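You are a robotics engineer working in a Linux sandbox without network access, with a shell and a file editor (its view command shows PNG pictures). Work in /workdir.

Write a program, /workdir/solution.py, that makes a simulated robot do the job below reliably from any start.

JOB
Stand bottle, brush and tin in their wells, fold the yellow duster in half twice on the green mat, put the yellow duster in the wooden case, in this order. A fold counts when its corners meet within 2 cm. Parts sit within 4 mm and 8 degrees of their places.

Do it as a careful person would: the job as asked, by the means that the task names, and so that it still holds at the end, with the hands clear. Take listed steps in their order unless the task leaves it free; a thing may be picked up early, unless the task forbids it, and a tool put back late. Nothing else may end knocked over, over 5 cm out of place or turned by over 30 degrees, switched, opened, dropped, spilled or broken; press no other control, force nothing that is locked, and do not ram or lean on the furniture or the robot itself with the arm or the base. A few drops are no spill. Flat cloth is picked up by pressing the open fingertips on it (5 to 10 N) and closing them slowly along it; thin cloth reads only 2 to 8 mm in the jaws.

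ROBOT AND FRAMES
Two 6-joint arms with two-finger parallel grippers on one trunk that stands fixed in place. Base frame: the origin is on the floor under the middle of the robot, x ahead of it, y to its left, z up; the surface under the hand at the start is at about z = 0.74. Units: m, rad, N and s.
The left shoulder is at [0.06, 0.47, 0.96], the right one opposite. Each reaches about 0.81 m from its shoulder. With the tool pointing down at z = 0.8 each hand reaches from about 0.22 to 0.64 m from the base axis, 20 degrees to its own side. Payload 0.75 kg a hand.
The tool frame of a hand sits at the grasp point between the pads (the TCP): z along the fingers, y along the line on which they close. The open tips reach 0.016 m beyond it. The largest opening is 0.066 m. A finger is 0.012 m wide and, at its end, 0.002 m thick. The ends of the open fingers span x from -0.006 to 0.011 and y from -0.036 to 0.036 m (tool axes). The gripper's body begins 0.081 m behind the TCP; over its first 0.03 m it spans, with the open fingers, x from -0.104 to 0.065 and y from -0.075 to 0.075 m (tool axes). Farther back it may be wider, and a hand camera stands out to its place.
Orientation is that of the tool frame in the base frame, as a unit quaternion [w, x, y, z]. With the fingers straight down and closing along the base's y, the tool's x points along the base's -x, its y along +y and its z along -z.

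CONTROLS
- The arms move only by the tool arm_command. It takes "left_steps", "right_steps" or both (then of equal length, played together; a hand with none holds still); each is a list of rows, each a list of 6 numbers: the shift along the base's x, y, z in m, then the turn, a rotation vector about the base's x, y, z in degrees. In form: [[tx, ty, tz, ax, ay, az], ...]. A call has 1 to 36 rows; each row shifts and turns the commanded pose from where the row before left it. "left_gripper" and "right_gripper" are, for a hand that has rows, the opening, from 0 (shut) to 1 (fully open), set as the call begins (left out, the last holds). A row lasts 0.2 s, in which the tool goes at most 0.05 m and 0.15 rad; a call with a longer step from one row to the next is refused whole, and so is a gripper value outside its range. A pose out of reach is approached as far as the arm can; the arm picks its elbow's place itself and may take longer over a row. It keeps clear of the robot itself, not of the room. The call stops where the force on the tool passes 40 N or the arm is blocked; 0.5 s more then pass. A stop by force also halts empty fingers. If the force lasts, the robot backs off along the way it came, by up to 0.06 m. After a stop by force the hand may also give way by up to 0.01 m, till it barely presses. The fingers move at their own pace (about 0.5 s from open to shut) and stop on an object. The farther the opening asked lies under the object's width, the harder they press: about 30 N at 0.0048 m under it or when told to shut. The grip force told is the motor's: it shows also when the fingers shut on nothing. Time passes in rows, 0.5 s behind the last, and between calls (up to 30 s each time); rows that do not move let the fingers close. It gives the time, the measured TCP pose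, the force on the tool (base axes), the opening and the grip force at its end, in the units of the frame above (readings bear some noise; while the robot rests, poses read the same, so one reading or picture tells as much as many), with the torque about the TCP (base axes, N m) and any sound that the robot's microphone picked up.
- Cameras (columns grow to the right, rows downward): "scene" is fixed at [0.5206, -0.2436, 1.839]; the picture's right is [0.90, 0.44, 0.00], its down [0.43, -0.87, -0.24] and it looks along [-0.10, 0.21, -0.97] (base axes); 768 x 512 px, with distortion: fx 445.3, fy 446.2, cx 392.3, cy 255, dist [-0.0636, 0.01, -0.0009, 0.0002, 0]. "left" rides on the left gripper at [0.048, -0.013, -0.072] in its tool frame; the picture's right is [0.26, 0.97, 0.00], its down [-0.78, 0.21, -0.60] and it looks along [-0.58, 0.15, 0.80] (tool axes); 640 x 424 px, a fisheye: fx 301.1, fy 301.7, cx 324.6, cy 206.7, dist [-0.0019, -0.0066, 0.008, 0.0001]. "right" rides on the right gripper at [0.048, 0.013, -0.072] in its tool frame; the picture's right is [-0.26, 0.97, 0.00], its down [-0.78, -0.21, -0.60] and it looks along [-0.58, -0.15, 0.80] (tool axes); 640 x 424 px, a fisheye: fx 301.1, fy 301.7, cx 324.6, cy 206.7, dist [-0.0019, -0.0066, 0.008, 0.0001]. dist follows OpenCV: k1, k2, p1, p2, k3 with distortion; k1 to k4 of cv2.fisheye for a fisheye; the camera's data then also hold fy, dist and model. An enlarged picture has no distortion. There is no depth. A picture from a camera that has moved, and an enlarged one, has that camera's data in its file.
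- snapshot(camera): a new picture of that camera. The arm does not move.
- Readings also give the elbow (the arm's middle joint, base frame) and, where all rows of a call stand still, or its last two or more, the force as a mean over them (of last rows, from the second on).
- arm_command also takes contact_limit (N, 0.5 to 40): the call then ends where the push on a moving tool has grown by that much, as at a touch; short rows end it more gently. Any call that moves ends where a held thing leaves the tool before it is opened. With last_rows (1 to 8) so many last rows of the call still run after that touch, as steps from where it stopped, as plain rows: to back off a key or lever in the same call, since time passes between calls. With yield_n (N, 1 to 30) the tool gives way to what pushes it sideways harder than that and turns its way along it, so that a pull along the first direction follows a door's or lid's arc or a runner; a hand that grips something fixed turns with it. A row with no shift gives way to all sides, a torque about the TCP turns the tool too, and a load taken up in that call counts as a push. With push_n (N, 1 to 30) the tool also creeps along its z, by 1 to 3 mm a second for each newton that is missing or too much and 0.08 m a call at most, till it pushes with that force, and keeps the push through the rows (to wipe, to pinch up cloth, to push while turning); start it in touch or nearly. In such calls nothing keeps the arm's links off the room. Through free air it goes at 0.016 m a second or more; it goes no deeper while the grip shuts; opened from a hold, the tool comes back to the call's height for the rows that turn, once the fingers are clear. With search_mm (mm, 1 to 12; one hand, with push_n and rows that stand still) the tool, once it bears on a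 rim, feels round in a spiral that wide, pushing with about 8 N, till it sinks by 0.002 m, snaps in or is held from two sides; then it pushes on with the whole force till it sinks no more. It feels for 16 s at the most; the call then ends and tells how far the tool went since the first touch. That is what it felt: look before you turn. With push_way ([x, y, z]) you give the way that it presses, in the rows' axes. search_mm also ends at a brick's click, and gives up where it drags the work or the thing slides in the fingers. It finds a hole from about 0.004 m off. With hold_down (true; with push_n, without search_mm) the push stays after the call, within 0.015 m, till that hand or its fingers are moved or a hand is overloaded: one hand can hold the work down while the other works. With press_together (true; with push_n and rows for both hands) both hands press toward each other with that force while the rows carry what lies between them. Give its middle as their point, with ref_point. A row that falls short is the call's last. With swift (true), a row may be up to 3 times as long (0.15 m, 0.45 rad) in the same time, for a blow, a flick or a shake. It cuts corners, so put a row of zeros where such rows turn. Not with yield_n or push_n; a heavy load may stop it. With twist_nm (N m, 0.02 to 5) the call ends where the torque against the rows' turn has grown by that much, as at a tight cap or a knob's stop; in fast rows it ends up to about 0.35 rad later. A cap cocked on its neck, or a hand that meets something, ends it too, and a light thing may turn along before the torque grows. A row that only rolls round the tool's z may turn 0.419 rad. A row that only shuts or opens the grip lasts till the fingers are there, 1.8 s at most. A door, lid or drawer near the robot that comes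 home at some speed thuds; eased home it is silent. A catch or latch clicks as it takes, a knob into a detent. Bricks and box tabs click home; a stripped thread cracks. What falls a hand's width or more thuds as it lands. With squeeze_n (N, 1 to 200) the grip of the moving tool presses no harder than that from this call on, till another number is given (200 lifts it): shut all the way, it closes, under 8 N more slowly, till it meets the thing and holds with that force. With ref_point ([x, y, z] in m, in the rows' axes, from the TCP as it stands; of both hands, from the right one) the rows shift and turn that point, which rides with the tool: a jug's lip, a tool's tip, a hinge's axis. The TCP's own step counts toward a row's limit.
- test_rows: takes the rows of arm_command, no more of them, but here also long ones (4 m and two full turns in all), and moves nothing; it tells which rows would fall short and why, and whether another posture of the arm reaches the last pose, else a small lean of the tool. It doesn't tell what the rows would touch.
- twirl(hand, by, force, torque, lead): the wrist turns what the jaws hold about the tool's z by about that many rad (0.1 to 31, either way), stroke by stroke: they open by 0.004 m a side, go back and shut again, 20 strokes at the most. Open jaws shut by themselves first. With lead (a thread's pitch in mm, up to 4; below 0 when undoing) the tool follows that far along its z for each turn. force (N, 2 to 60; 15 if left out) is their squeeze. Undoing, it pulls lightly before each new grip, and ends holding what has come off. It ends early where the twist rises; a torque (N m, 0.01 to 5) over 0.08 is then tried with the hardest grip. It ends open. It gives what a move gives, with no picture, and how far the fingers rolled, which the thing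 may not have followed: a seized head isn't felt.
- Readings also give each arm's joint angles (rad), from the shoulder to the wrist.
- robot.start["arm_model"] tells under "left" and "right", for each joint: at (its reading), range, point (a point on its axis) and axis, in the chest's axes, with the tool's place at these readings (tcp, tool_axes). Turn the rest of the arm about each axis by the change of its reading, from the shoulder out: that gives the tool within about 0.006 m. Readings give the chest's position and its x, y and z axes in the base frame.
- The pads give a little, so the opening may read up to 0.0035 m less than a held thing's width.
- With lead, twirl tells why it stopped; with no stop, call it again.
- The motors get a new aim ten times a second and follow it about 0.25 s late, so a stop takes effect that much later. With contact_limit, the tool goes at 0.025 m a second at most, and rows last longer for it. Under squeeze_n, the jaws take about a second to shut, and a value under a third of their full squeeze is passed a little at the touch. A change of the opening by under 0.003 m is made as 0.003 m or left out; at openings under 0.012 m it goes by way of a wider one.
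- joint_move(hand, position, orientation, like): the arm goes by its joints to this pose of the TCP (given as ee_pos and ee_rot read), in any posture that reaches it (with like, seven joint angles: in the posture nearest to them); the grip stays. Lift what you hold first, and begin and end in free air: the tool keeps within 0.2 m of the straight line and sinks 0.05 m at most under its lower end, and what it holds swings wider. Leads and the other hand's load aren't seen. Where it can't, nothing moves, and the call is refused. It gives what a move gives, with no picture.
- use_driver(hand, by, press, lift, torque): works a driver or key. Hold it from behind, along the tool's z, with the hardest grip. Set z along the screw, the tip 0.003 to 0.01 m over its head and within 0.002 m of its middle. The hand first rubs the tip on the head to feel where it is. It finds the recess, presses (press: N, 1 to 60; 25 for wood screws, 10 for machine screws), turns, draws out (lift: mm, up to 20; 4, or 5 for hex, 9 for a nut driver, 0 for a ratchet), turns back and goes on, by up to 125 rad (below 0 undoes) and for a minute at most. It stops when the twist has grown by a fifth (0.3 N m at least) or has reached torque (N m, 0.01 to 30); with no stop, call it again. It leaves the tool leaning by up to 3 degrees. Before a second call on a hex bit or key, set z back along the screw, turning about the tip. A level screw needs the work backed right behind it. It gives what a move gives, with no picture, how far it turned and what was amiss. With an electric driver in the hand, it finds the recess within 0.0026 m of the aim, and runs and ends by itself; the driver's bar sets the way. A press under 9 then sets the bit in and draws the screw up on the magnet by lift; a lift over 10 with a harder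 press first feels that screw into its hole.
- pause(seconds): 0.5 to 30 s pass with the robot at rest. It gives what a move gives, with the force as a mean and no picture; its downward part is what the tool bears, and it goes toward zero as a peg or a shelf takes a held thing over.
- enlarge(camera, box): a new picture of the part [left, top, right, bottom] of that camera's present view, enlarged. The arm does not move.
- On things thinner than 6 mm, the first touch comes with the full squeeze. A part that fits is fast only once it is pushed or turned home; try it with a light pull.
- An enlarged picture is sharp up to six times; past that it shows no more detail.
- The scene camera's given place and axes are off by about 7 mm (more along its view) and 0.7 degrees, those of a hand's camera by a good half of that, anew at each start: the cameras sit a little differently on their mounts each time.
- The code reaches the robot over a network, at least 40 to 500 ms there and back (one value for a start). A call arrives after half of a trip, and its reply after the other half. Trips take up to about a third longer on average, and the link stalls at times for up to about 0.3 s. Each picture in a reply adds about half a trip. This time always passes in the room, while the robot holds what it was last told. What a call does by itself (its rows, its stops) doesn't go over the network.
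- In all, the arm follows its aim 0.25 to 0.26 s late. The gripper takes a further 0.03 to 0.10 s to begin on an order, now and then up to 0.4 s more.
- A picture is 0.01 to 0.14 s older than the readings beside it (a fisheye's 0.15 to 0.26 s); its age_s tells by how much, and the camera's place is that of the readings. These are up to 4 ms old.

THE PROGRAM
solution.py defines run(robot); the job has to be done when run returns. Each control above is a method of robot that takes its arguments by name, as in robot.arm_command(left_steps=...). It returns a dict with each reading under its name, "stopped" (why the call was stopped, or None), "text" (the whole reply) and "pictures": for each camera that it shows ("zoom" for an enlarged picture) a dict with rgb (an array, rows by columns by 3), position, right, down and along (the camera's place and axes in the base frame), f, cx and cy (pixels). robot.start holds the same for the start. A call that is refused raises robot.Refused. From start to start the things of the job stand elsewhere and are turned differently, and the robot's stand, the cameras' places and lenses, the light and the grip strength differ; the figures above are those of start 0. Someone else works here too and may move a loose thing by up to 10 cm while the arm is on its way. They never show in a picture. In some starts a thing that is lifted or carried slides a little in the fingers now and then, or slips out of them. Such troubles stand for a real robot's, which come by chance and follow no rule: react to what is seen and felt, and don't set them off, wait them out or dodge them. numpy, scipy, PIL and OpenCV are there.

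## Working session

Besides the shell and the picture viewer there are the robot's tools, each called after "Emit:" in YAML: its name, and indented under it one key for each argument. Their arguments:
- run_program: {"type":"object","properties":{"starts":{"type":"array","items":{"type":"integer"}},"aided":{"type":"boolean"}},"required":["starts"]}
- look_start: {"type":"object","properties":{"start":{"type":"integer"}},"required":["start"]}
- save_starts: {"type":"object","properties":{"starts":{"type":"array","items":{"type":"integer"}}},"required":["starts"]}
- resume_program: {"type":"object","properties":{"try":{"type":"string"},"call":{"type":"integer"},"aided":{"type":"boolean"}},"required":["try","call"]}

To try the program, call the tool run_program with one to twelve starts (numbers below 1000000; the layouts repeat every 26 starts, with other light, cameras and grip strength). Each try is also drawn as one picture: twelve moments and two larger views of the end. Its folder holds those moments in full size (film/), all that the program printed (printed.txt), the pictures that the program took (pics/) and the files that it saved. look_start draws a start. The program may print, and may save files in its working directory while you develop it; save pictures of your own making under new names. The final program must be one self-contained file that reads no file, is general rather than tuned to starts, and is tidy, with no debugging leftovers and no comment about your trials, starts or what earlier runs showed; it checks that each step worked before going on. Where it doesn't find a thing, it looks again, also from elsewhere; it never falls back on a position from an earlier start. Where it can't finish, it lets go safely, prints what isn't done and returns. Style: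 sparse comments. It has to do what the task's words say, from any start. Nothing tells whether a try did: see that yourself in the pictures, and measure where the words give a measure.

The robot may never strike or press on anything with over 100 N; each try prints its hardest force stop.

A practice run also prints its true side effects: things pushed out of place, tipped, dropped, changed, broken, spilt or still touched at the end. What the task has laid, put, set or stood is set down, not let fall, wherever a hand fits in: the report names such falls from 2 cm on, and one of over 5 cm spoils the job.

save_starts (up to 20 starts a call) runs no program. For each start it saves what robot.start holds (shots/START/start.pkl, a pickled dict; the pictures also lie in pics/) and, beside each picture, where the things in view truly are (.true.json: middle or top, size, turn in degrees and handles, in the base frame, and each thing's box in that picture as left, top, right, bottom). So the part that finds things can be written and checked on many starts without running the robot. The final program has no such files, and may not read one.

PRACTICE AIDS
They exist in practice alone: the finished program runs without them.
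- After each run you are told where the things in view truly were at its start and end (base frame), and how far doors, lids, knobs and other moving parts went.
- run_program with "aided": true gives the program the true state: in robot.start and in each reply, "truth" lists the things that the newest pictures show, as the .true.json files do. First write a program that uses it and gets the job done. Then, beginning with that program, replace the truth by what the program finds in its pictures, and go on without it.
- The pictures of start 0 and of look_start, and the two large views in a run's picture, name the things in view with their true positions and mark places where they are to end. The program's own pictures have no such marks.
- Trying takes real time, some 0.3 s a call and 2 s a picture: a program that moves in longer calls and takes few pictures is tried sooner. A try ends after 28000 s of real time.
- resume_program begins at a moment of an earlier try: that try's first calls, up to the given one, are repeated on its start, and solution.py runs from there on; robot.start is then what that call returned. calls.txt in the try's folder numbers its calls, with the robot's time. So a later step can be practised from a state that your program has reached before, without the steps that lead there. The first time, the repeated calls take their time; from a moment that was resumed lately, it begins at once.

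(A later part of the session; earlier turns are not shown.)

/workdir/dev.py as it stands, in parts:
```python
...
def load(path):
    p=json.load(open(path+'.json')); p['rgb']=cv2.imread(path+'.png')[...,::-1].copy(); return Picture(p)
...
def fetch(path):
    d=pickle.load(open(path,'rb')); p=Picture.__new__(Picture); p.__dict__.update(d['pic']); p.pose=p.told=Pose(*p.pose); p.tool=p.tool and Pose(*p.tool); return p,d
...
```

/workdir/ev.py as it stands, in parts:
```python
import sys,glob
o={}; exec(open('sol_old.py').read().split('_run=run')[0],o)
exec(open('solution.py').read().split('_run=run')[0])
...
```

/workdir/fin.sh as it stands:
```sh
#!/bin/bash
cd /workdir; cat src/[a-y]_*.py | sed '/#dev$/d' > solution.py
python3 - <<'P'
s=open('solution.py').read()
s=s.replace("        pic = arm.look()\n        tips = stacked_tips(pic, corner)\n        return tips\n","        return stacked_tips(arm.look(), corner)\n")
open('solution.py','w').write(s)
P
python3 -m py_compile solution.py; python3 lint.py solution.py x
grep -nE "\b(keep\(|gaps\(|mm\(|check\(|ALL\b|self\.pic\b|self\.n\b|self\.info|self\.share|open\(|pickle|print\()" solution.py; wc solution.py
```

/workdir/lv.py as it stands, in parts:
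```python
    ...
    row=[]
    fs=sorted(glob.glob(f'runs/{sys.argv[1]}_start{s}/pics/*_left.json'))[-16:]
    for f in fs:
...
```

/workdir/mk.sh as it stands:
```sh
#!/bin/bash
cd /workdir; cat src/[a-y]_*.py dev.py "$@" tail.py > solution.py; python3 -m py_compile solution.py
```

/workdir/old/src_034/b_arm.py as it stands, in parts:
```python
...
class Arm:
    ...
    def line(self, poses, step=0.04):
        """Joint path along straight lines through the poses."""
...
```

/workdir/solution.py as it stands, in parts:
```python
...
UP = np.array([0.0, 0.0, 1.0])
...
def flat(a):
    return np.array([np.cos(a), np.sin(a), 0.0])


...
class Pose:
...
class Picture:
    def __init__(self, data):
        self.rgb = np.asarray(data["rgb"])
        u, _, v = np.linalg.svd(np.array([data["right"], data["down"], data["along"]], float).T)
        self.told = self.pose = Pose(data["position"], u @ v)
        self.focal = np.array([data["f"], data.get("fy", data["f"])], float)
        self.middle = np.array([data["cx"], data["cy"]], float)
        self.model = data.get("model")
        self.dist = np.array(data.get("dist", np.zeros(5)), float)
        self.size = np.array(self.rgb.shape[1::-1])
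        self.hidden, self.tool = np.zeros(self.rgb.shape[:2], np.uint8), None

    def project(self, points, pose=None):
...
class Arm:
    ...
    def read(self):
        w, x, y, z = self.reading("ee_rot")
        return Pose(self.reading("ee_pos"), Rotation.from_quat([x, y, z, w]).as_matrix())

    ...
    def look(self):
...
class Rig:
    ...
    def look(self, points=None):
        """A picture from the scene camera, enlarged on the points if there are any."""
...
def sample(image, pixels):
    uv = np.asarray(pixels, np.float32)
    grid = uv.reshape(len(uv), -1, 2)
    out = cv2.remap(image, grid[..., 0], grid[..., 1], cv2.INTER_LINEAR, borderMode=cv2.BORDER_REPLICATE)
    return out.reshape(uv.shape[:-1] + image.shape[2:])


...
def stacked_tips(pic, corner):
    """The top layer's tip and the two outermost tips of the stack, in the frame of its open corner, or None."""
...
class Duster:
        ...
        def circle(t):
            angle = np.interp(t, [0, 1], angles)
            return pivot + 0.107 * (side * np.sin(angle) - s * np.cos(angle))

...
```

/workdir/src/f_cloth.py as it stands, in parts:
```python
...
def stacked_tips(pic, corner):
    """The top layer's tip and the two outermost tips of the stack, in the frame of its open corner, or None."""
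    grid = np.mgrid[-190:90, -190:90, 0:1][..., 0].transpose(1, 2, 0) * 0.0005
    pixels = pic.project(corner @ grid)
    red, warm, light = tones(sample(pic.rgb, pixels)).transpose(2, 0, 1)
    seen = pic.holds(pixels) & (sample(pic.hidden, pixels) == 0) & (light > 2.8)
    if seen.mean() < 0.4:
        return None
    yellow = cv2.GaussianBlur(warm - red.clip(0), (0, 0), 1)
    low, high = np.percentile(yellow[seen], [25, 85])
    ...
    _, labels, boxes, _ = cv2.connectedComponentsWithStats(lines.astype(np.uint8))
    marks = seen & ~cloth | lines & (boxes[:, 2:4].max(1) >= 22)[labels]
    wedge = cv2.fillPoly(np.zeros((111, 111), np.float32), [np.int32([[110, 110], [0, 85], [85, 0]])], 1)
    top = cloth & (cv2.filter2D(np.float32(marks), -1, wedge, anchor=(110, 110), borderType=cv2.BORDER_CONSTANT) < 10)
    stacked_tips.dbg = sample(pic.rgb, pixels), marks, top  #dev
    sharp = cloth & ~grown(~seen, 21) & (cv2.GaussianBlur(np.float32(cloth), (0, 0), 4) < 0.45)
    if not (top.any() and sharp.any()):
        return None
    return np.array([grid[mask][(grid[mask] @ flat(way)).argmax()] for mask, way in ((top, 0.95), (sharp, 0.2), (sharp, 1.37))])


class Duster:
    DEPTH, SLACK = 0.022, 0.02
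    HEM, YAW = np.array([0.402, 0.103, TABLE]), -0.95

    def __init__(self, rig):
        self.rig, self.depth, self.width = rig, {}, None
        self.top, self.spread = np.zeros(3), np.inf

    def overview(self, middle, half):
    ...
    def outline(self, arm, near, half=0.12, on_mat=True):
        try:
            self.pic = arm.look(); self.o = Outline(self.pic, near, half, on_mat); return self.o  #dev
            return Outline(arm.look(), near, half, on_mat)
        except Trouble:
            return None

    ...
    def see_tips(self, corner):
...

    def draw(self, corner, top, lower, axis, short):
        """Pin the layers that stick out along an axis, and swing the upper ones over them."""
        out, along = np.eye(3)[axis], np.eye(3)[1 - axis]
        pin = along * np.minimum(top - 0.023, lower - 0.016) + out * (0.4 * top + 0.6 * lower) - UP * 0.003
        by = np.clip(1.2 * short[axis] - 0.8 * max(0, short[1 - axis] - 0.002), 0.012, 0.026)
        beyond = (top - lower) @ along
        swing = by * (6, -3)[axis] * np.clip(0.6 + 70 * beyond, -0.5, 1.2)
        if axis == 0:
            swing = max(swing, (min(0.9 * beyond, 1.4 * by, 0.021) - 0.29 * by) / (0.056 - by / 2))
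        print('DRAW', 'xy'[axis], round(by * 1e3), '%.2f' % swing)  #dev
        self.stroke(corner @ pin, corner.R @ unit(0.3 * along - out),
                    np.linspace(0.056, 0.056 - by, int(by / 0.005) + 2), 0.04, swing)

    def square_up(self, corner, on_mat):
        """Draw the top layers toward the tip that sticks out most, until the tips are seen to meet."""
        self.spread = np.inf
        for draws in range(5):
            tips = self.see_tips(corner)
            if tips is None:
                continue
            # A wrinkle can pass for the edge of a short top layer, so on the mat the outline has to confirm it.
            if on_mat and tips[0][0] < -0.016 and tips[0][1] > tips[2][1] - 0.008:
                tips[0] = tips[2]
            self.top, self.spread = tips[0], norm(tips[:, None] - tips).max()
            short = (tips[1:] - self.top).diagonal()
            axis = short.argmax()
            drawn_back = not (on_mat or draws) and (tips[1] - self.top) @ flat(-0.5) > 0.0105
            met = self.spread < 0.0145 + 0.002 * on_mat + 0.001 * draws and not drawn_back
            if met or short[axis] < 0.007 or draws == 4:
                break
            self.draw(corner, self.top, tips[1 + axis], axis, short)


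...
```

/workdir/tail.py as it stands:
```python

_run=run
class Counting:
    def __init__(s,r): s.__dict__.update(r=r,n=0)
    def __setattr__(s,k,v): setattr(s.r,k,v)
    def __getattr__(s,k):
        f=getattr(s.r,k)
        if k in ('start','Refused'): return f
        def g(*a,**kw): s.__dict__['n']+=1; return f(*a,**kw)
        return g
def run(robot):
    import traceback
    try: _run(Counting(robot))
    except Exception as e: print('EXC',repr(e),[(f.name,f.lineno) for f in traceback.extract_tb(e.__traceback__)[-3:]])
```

View /workdir/m.png

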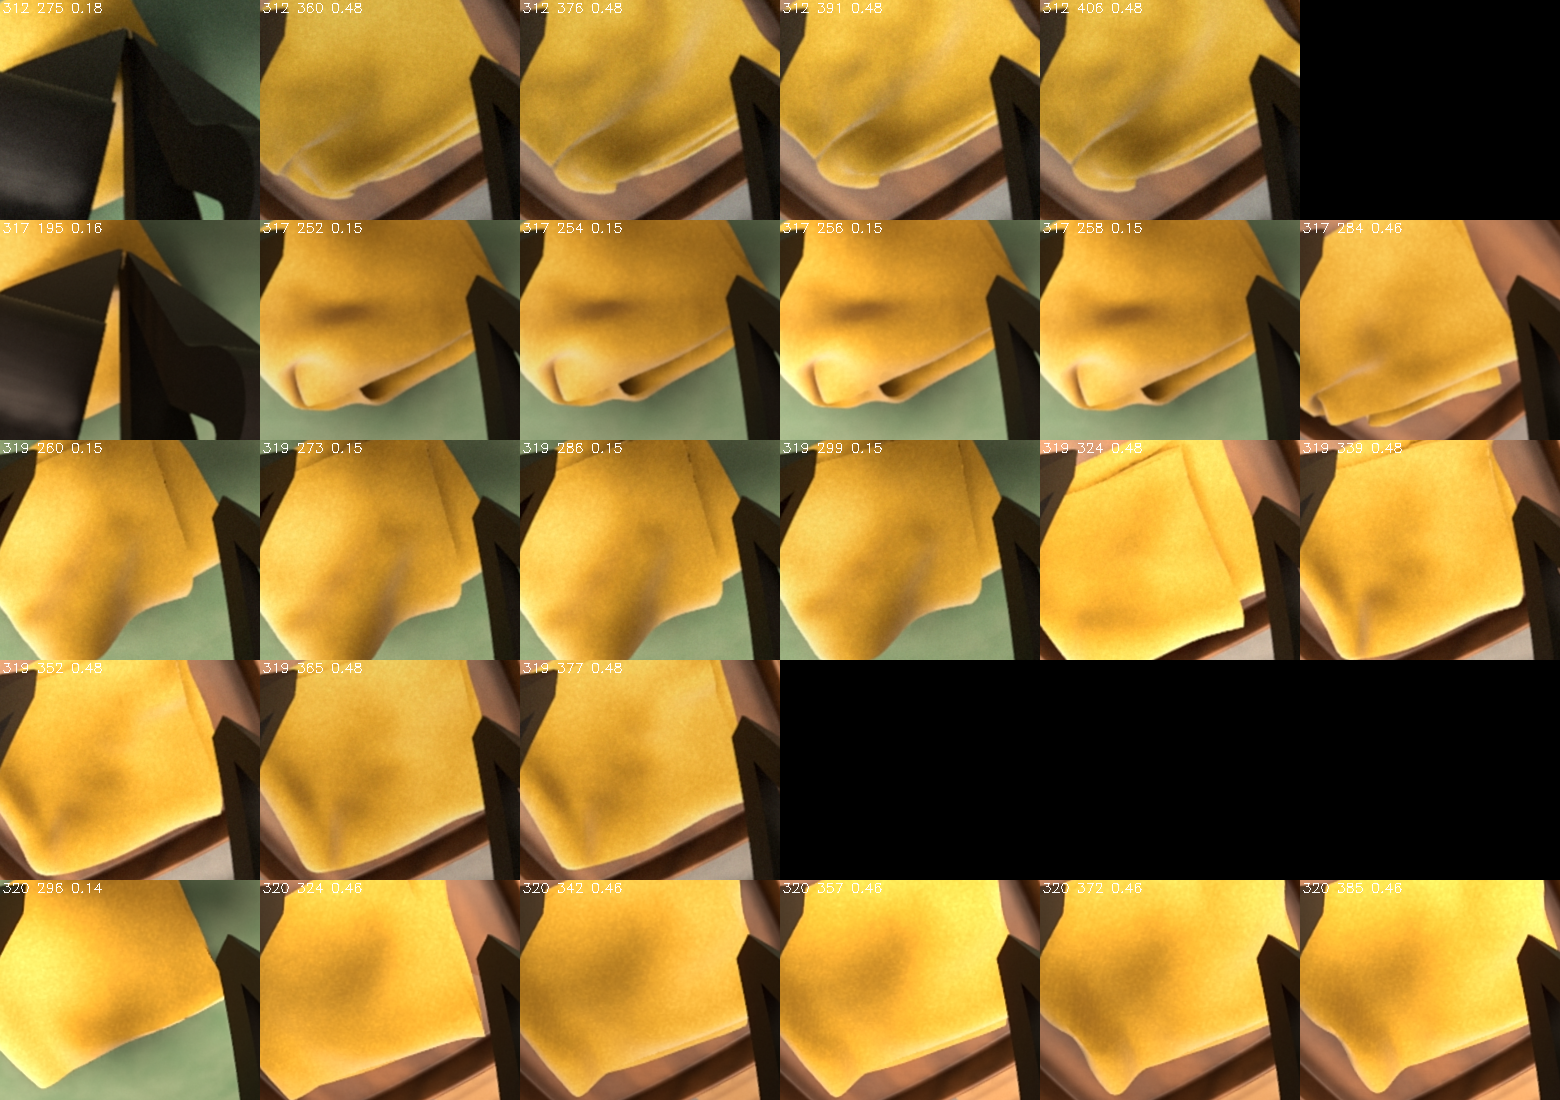

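```bash
cd /workdir; ./mk.sh; cp solution.py sol_dev.py; cp final_151.py solution.py; cat > tw.py <<'E'
import sys,glob
exec(open('sol_dev.py').read().split('_run=run')[0])
P=builtins.print
refs=[fetch('runs/150_start303/al1.pkl'),fetch('runs/150_start303/al2.pkl')]
ims=[]
for s in sys.argv[2:]:
  for f in sorted(glob.glob(f'runs/{sys.argv[1]}_start{s}/pics/*_left.json'))[-18:]:
    p=json.load(open(f)); z=p['position'][2]; a=p['along']; y=p['position'][1]
    if not(0.885<z<0.92 and -0.945<a[2]<-0.885) or 0.17<y<.3 and a[1]>-.3: continue
    pic=load(f[:-5]); r,d=refs[int(y>.3)]
    pic.hidden=r.hidden; pic.pose=r.pose; c=Pose(*d['corner'])
    grid=np.mgrid[-130:90,-130:90,0:1][...,0].transpose(1,2,0)*0.0005
    im=sample(pic.rgb,pic.project(c@grid)).copy()
    g=im.astype(np.float32); im=np.clip(g+2*(g-cv2.GaussianBlur(g,(0,0),6)),0,255).astype(np.uint8)
    t=stacked_tips(pic,c)
    if t is not None:
        for k,col in zip(t,[(255,0,0),(0,0,255),(255,0,255)]): cv2.circle(im,(int(k[1]*2000+130),int(k[0]*2000+130)),4,col,2)
    cv2.putText(im,f'{s} {f.split("/")[-1][:3]}',(2,12),0,.4,(0,0,0)); ims.append(im)
while len(ims)%7: ims.append(ims[0]*0)
cv2.imwrite('m.png',np.vstack([np.hstack(ims[i:i+7]) for i in range(0,len(ims),7)])[...,::-1])
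E
python3 tw.py 151 312 317 319 320 321 315 318
```

```text
(no output)
```

View /workdir/m.png

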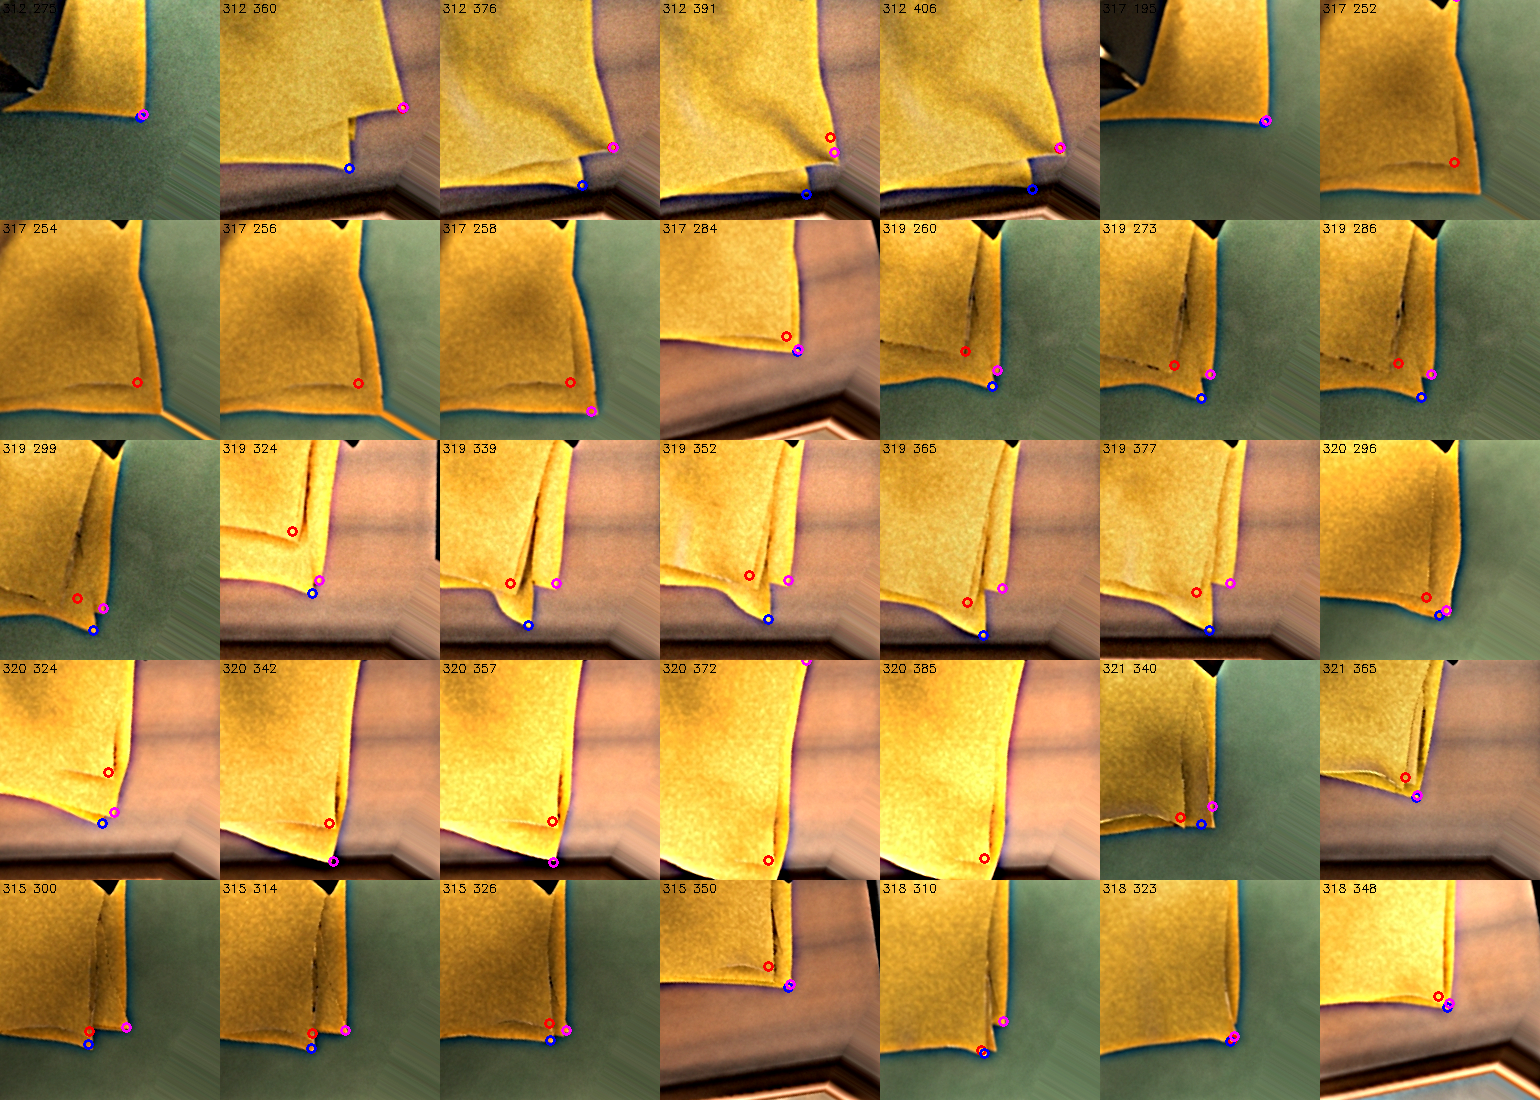

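```bash
cd /workdir; mkdir -p old/151; cp src/*.py old/151/; python3 - <<'E'
p='src/f_cloth.py'; s=open(p).read()
s=s.replace('''    """The top layer's tip and the two outermost tips of the stack, in the frame of its open corner, or None."""''',
'''    """The top layer's tip with the two outermost tips, and the stack's points, in the frame of its open corner; or None."""''')
old=s[s.index("    return np.array([grid[mask][(grid[mask] @ flat(way))"):s.index("class Duster:")]
new='''    tips = [grid[mask][(grid[mask] @ flat(way)).argmax()] for mask, way in ((top, 0.95), (sharp, 0.2), (sharp, 1.37))]
    return np.array(tips), grid[cloth]


def pin_place(stack, top, lower, out, along):
    """A spot on the layer that sticks out: well inside its edge and, as far as that allows, away from the tips."""
    edge, short = lower @ out, (lower - top) @ out
    for aside in np.linspace(min(top @ along - 0.023, lower @ along - 0.016), lower @ along - 0.009, 8):
        edge = (stack[abs(stack @ along - aside) < 0.001] @ out).max(initial=top @ out)
        if edge > lower @ out - 0.15 * short - 0.001:
            break
    inside = np.clip(0.4 * (edge - top @ out), 0.0035, 0.009)
    return along * aside + out * min(lower @ out - 0.4 * short, edge - inside)


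'''
s=s.replace(old,new)
a=s.index("        pic = arm.look()\n        tips = stacked_tips(pic, corner)"); b=s.index("    def draw(")
s=s[:a]+'''        return stacked_tips(arm.look(), corner)

'''+s[b:]
s=s.replace("def draw(self, corner, top, lower, axis, short):","def draw(self, corner, stack, top, lower, axis, short):")
s=s.replace("        pin = along * np.minimum(top - 0.023, lower - 0.016) + out * (0.4 * top + 0.6 * lower) - UP * 0.003\n",
"        pin = pin_place(stack, top, lower, out, along) - UP * 0.003\n")
s=s.replace('''        self.spread = np.inf
        for draws in range(5):
            tips = self.see_tips(corner)
            if tips is None:
                continue
''','''        self.spread, first = np.inf, None
        for draws in range(5):
            seen = self.see_tips(corner)
            if seen is None:
                continue
            tips, stack = seen
''')
s=s.replace('''            axis = short.argmax()
''','''            axis = short.argmax()
            first = tips if first is None else first
            dragged = (tips - first)[1 + axis, axis] > 0.016
''')
s=s.replace("if met or short[axis] < 0.007 or draws == 4:","if met or dragged or short[axis] < 0.007 or draws == 4:")
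s=s.replace("self.draw(corner, self.top, tips[1 + axis], axis, short)","self.draw(corner, stack, self.top, tips[1 + axis], axis, short)")
open(p,'w').write(s)
E
./fin.sh | tail -3; sed -n '/def see_tips/,/^def duster_in/p' solution.py; cp solution.py final_152.py; ./mk.sh; cp solution.py sol_dev.py; cp final_152.py solution.py
python3 - <<'E'
s=open('/workdir/tw.py').read()
s=s.replace("    if t is not None:\n","""    if t is not None:
        t,st=t; sh=(t[1:]-t[0]).diagonal(); ax=sh.argmax(); out,al=np.eye(3)[ax],np.eye(3)[1-ax]
        if sh[ax]>.007:
          for k,col in ((al*np.minimum(t[0]-.023,t[1+ax]-.016)+out*(.4*t[0]+.6*t[1+ax]),(0,200,255)),(pin_place(st,t[0],t[1+ax],out,al),(0,0,0))):
            q=[(int(v[1]*2000+130),int(v[0]*2000+130)) for v in (k-al*.006,k+al*.006)]; cv2.line(im,*q,col,2)
""")
s=s.replace("while len(ims)%7","""for f in sorted(glob.glob('runs/150_start3*/al*.pkl')+glob.glob('runs/149_start26[05]/al[12].pkl')):
    pic,d=fetch(f); c=Pose(*d['corner']); t,st=stacked_tips(pic,c); sh=(t[1:]-t[0]).diagonal(); ax=sh.argmax(); out,al=np.eye(3)[ax],np.eye(3)[1-ax]
    if sh[ax]<.009: continue
    im=sample(pic.rgb,pic.project(c@grid)).copy(); g=im.astype(np.float32); im=np.clip(g+2*(g-cv2.GaussianBlur(g,(0,0),6)),0,255).astype(np.uint8)
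    for k,col in ((al*np.minimum(t[0]-.023,t[1+ax]-.016)+out*(.4*t[0]+.6*t[1+ax]),(0,200,255)),(pin_place(st,t[0],t[1+ax],out,al),(0,0,0))):
        q=[(int(v[1]*2000+130),int(v[0]*2000+130)) for v in (k-al*.006,k+al*.006)]; cv2.line(im,*q,col,2)
    cv2.putText(im,f[14:-4],(2,12),0,.4,(0,0,0)); ims.append(im)
while len(ims)%7""")
open('/workdir/tw.py','w').write(s)
E
python3 tw.py 151 312 319 320
```

```text
502:        self.pose, self.info, self.share, self.count, self.error = pose, info, share, count, error
2213:        print(f"Stopped: {trouble}. Not done: {'; '.join(todo)}.")
  2213  13750 108180 solution.py
    def see_tips(self, corner):
        rig, arm = self.rig, self.rig.left
        rig.travel({arm: arm.reach(corner @ [-0.03, -0.03, 0.06], tool_axes(corner.yaw - 3 * EIGHTH, -0.25))},
                   grips={arm: FULL_OPEN}, rest=1)
        return stacked_tips(arm.look(), corner)

    def draw(self, corner, stack, top, lower, axis, short):
        """Pin the layers that stick out along an axis, and swing the upper ones over them."""
        out, along = np.eye(3)[axis], np.eye(3)[1 - axis]
        pin = pin_place(stack, top, lower, out, along) - UP * 0.003
        by = np.clip(1.2 * short[axis] - 0.8 * max(0, short[1 - axis] - 0.002), 0.012, 0.026)
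        beyond = (top - lower) @ along
        swing = by * (6, -3)[axis] * np.clip(0.6 + 70 * beyond, -0.5, 1.2)
        if axis == 0:
            swing = max(swing, (min(0.9 * beyond, 1.4 * by, 0.021) - 0.29 * by) / (0.056 - by / 2))
        self.stroke(corner @ pin, corner.R @ unit(0.3 * along - out),
                    np.linspace(0.056, 0.056 - by, int(by / 0.005) + 2), 0.04, swing)

    def square_up(self, corner, on_mat):
        """Draw the top layers toward the tip that sticks out most, until the tips are seen to meet."""
        self.spread, first = np.inf, None
        for draws in range(5):
            seen = self.see_tips(corner)
            if seen is None:
                continue
            tips, stack = seen
            # A wrinkle can pass for the edge of a short top layer, so on the mat the outline has to confirm it.
            if on_mat and tips[0][0] < -0.016 and tips[0][1] > tips[2][1] - 0.008:
                tips[0] = tips[2]
            self.top, self.spread = tips[0], norm(tips[:, None] - tips).max()
            short = (tips[1:] - self.top).diagonal()
            axis = short.argmax()
            first = tips if first is None else first
            dragged = (tips - first)[1 + axis, axis] > 0.016
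            drawn_back = not (on_mat or draws) and (tips[1] - self.top) @ flat(-0.5) > 0.0105
            met = self.spread < 0.0145 + 0.002 * on_mat + 0.001 * draws and not drawn_back
            if met or dragged or short[axis] < 0.007 or draws == 4:
                break
            self.draw(corner, stack, self.top, tips[1 + axis], axis, short)


def duster_in(case, pic):
```

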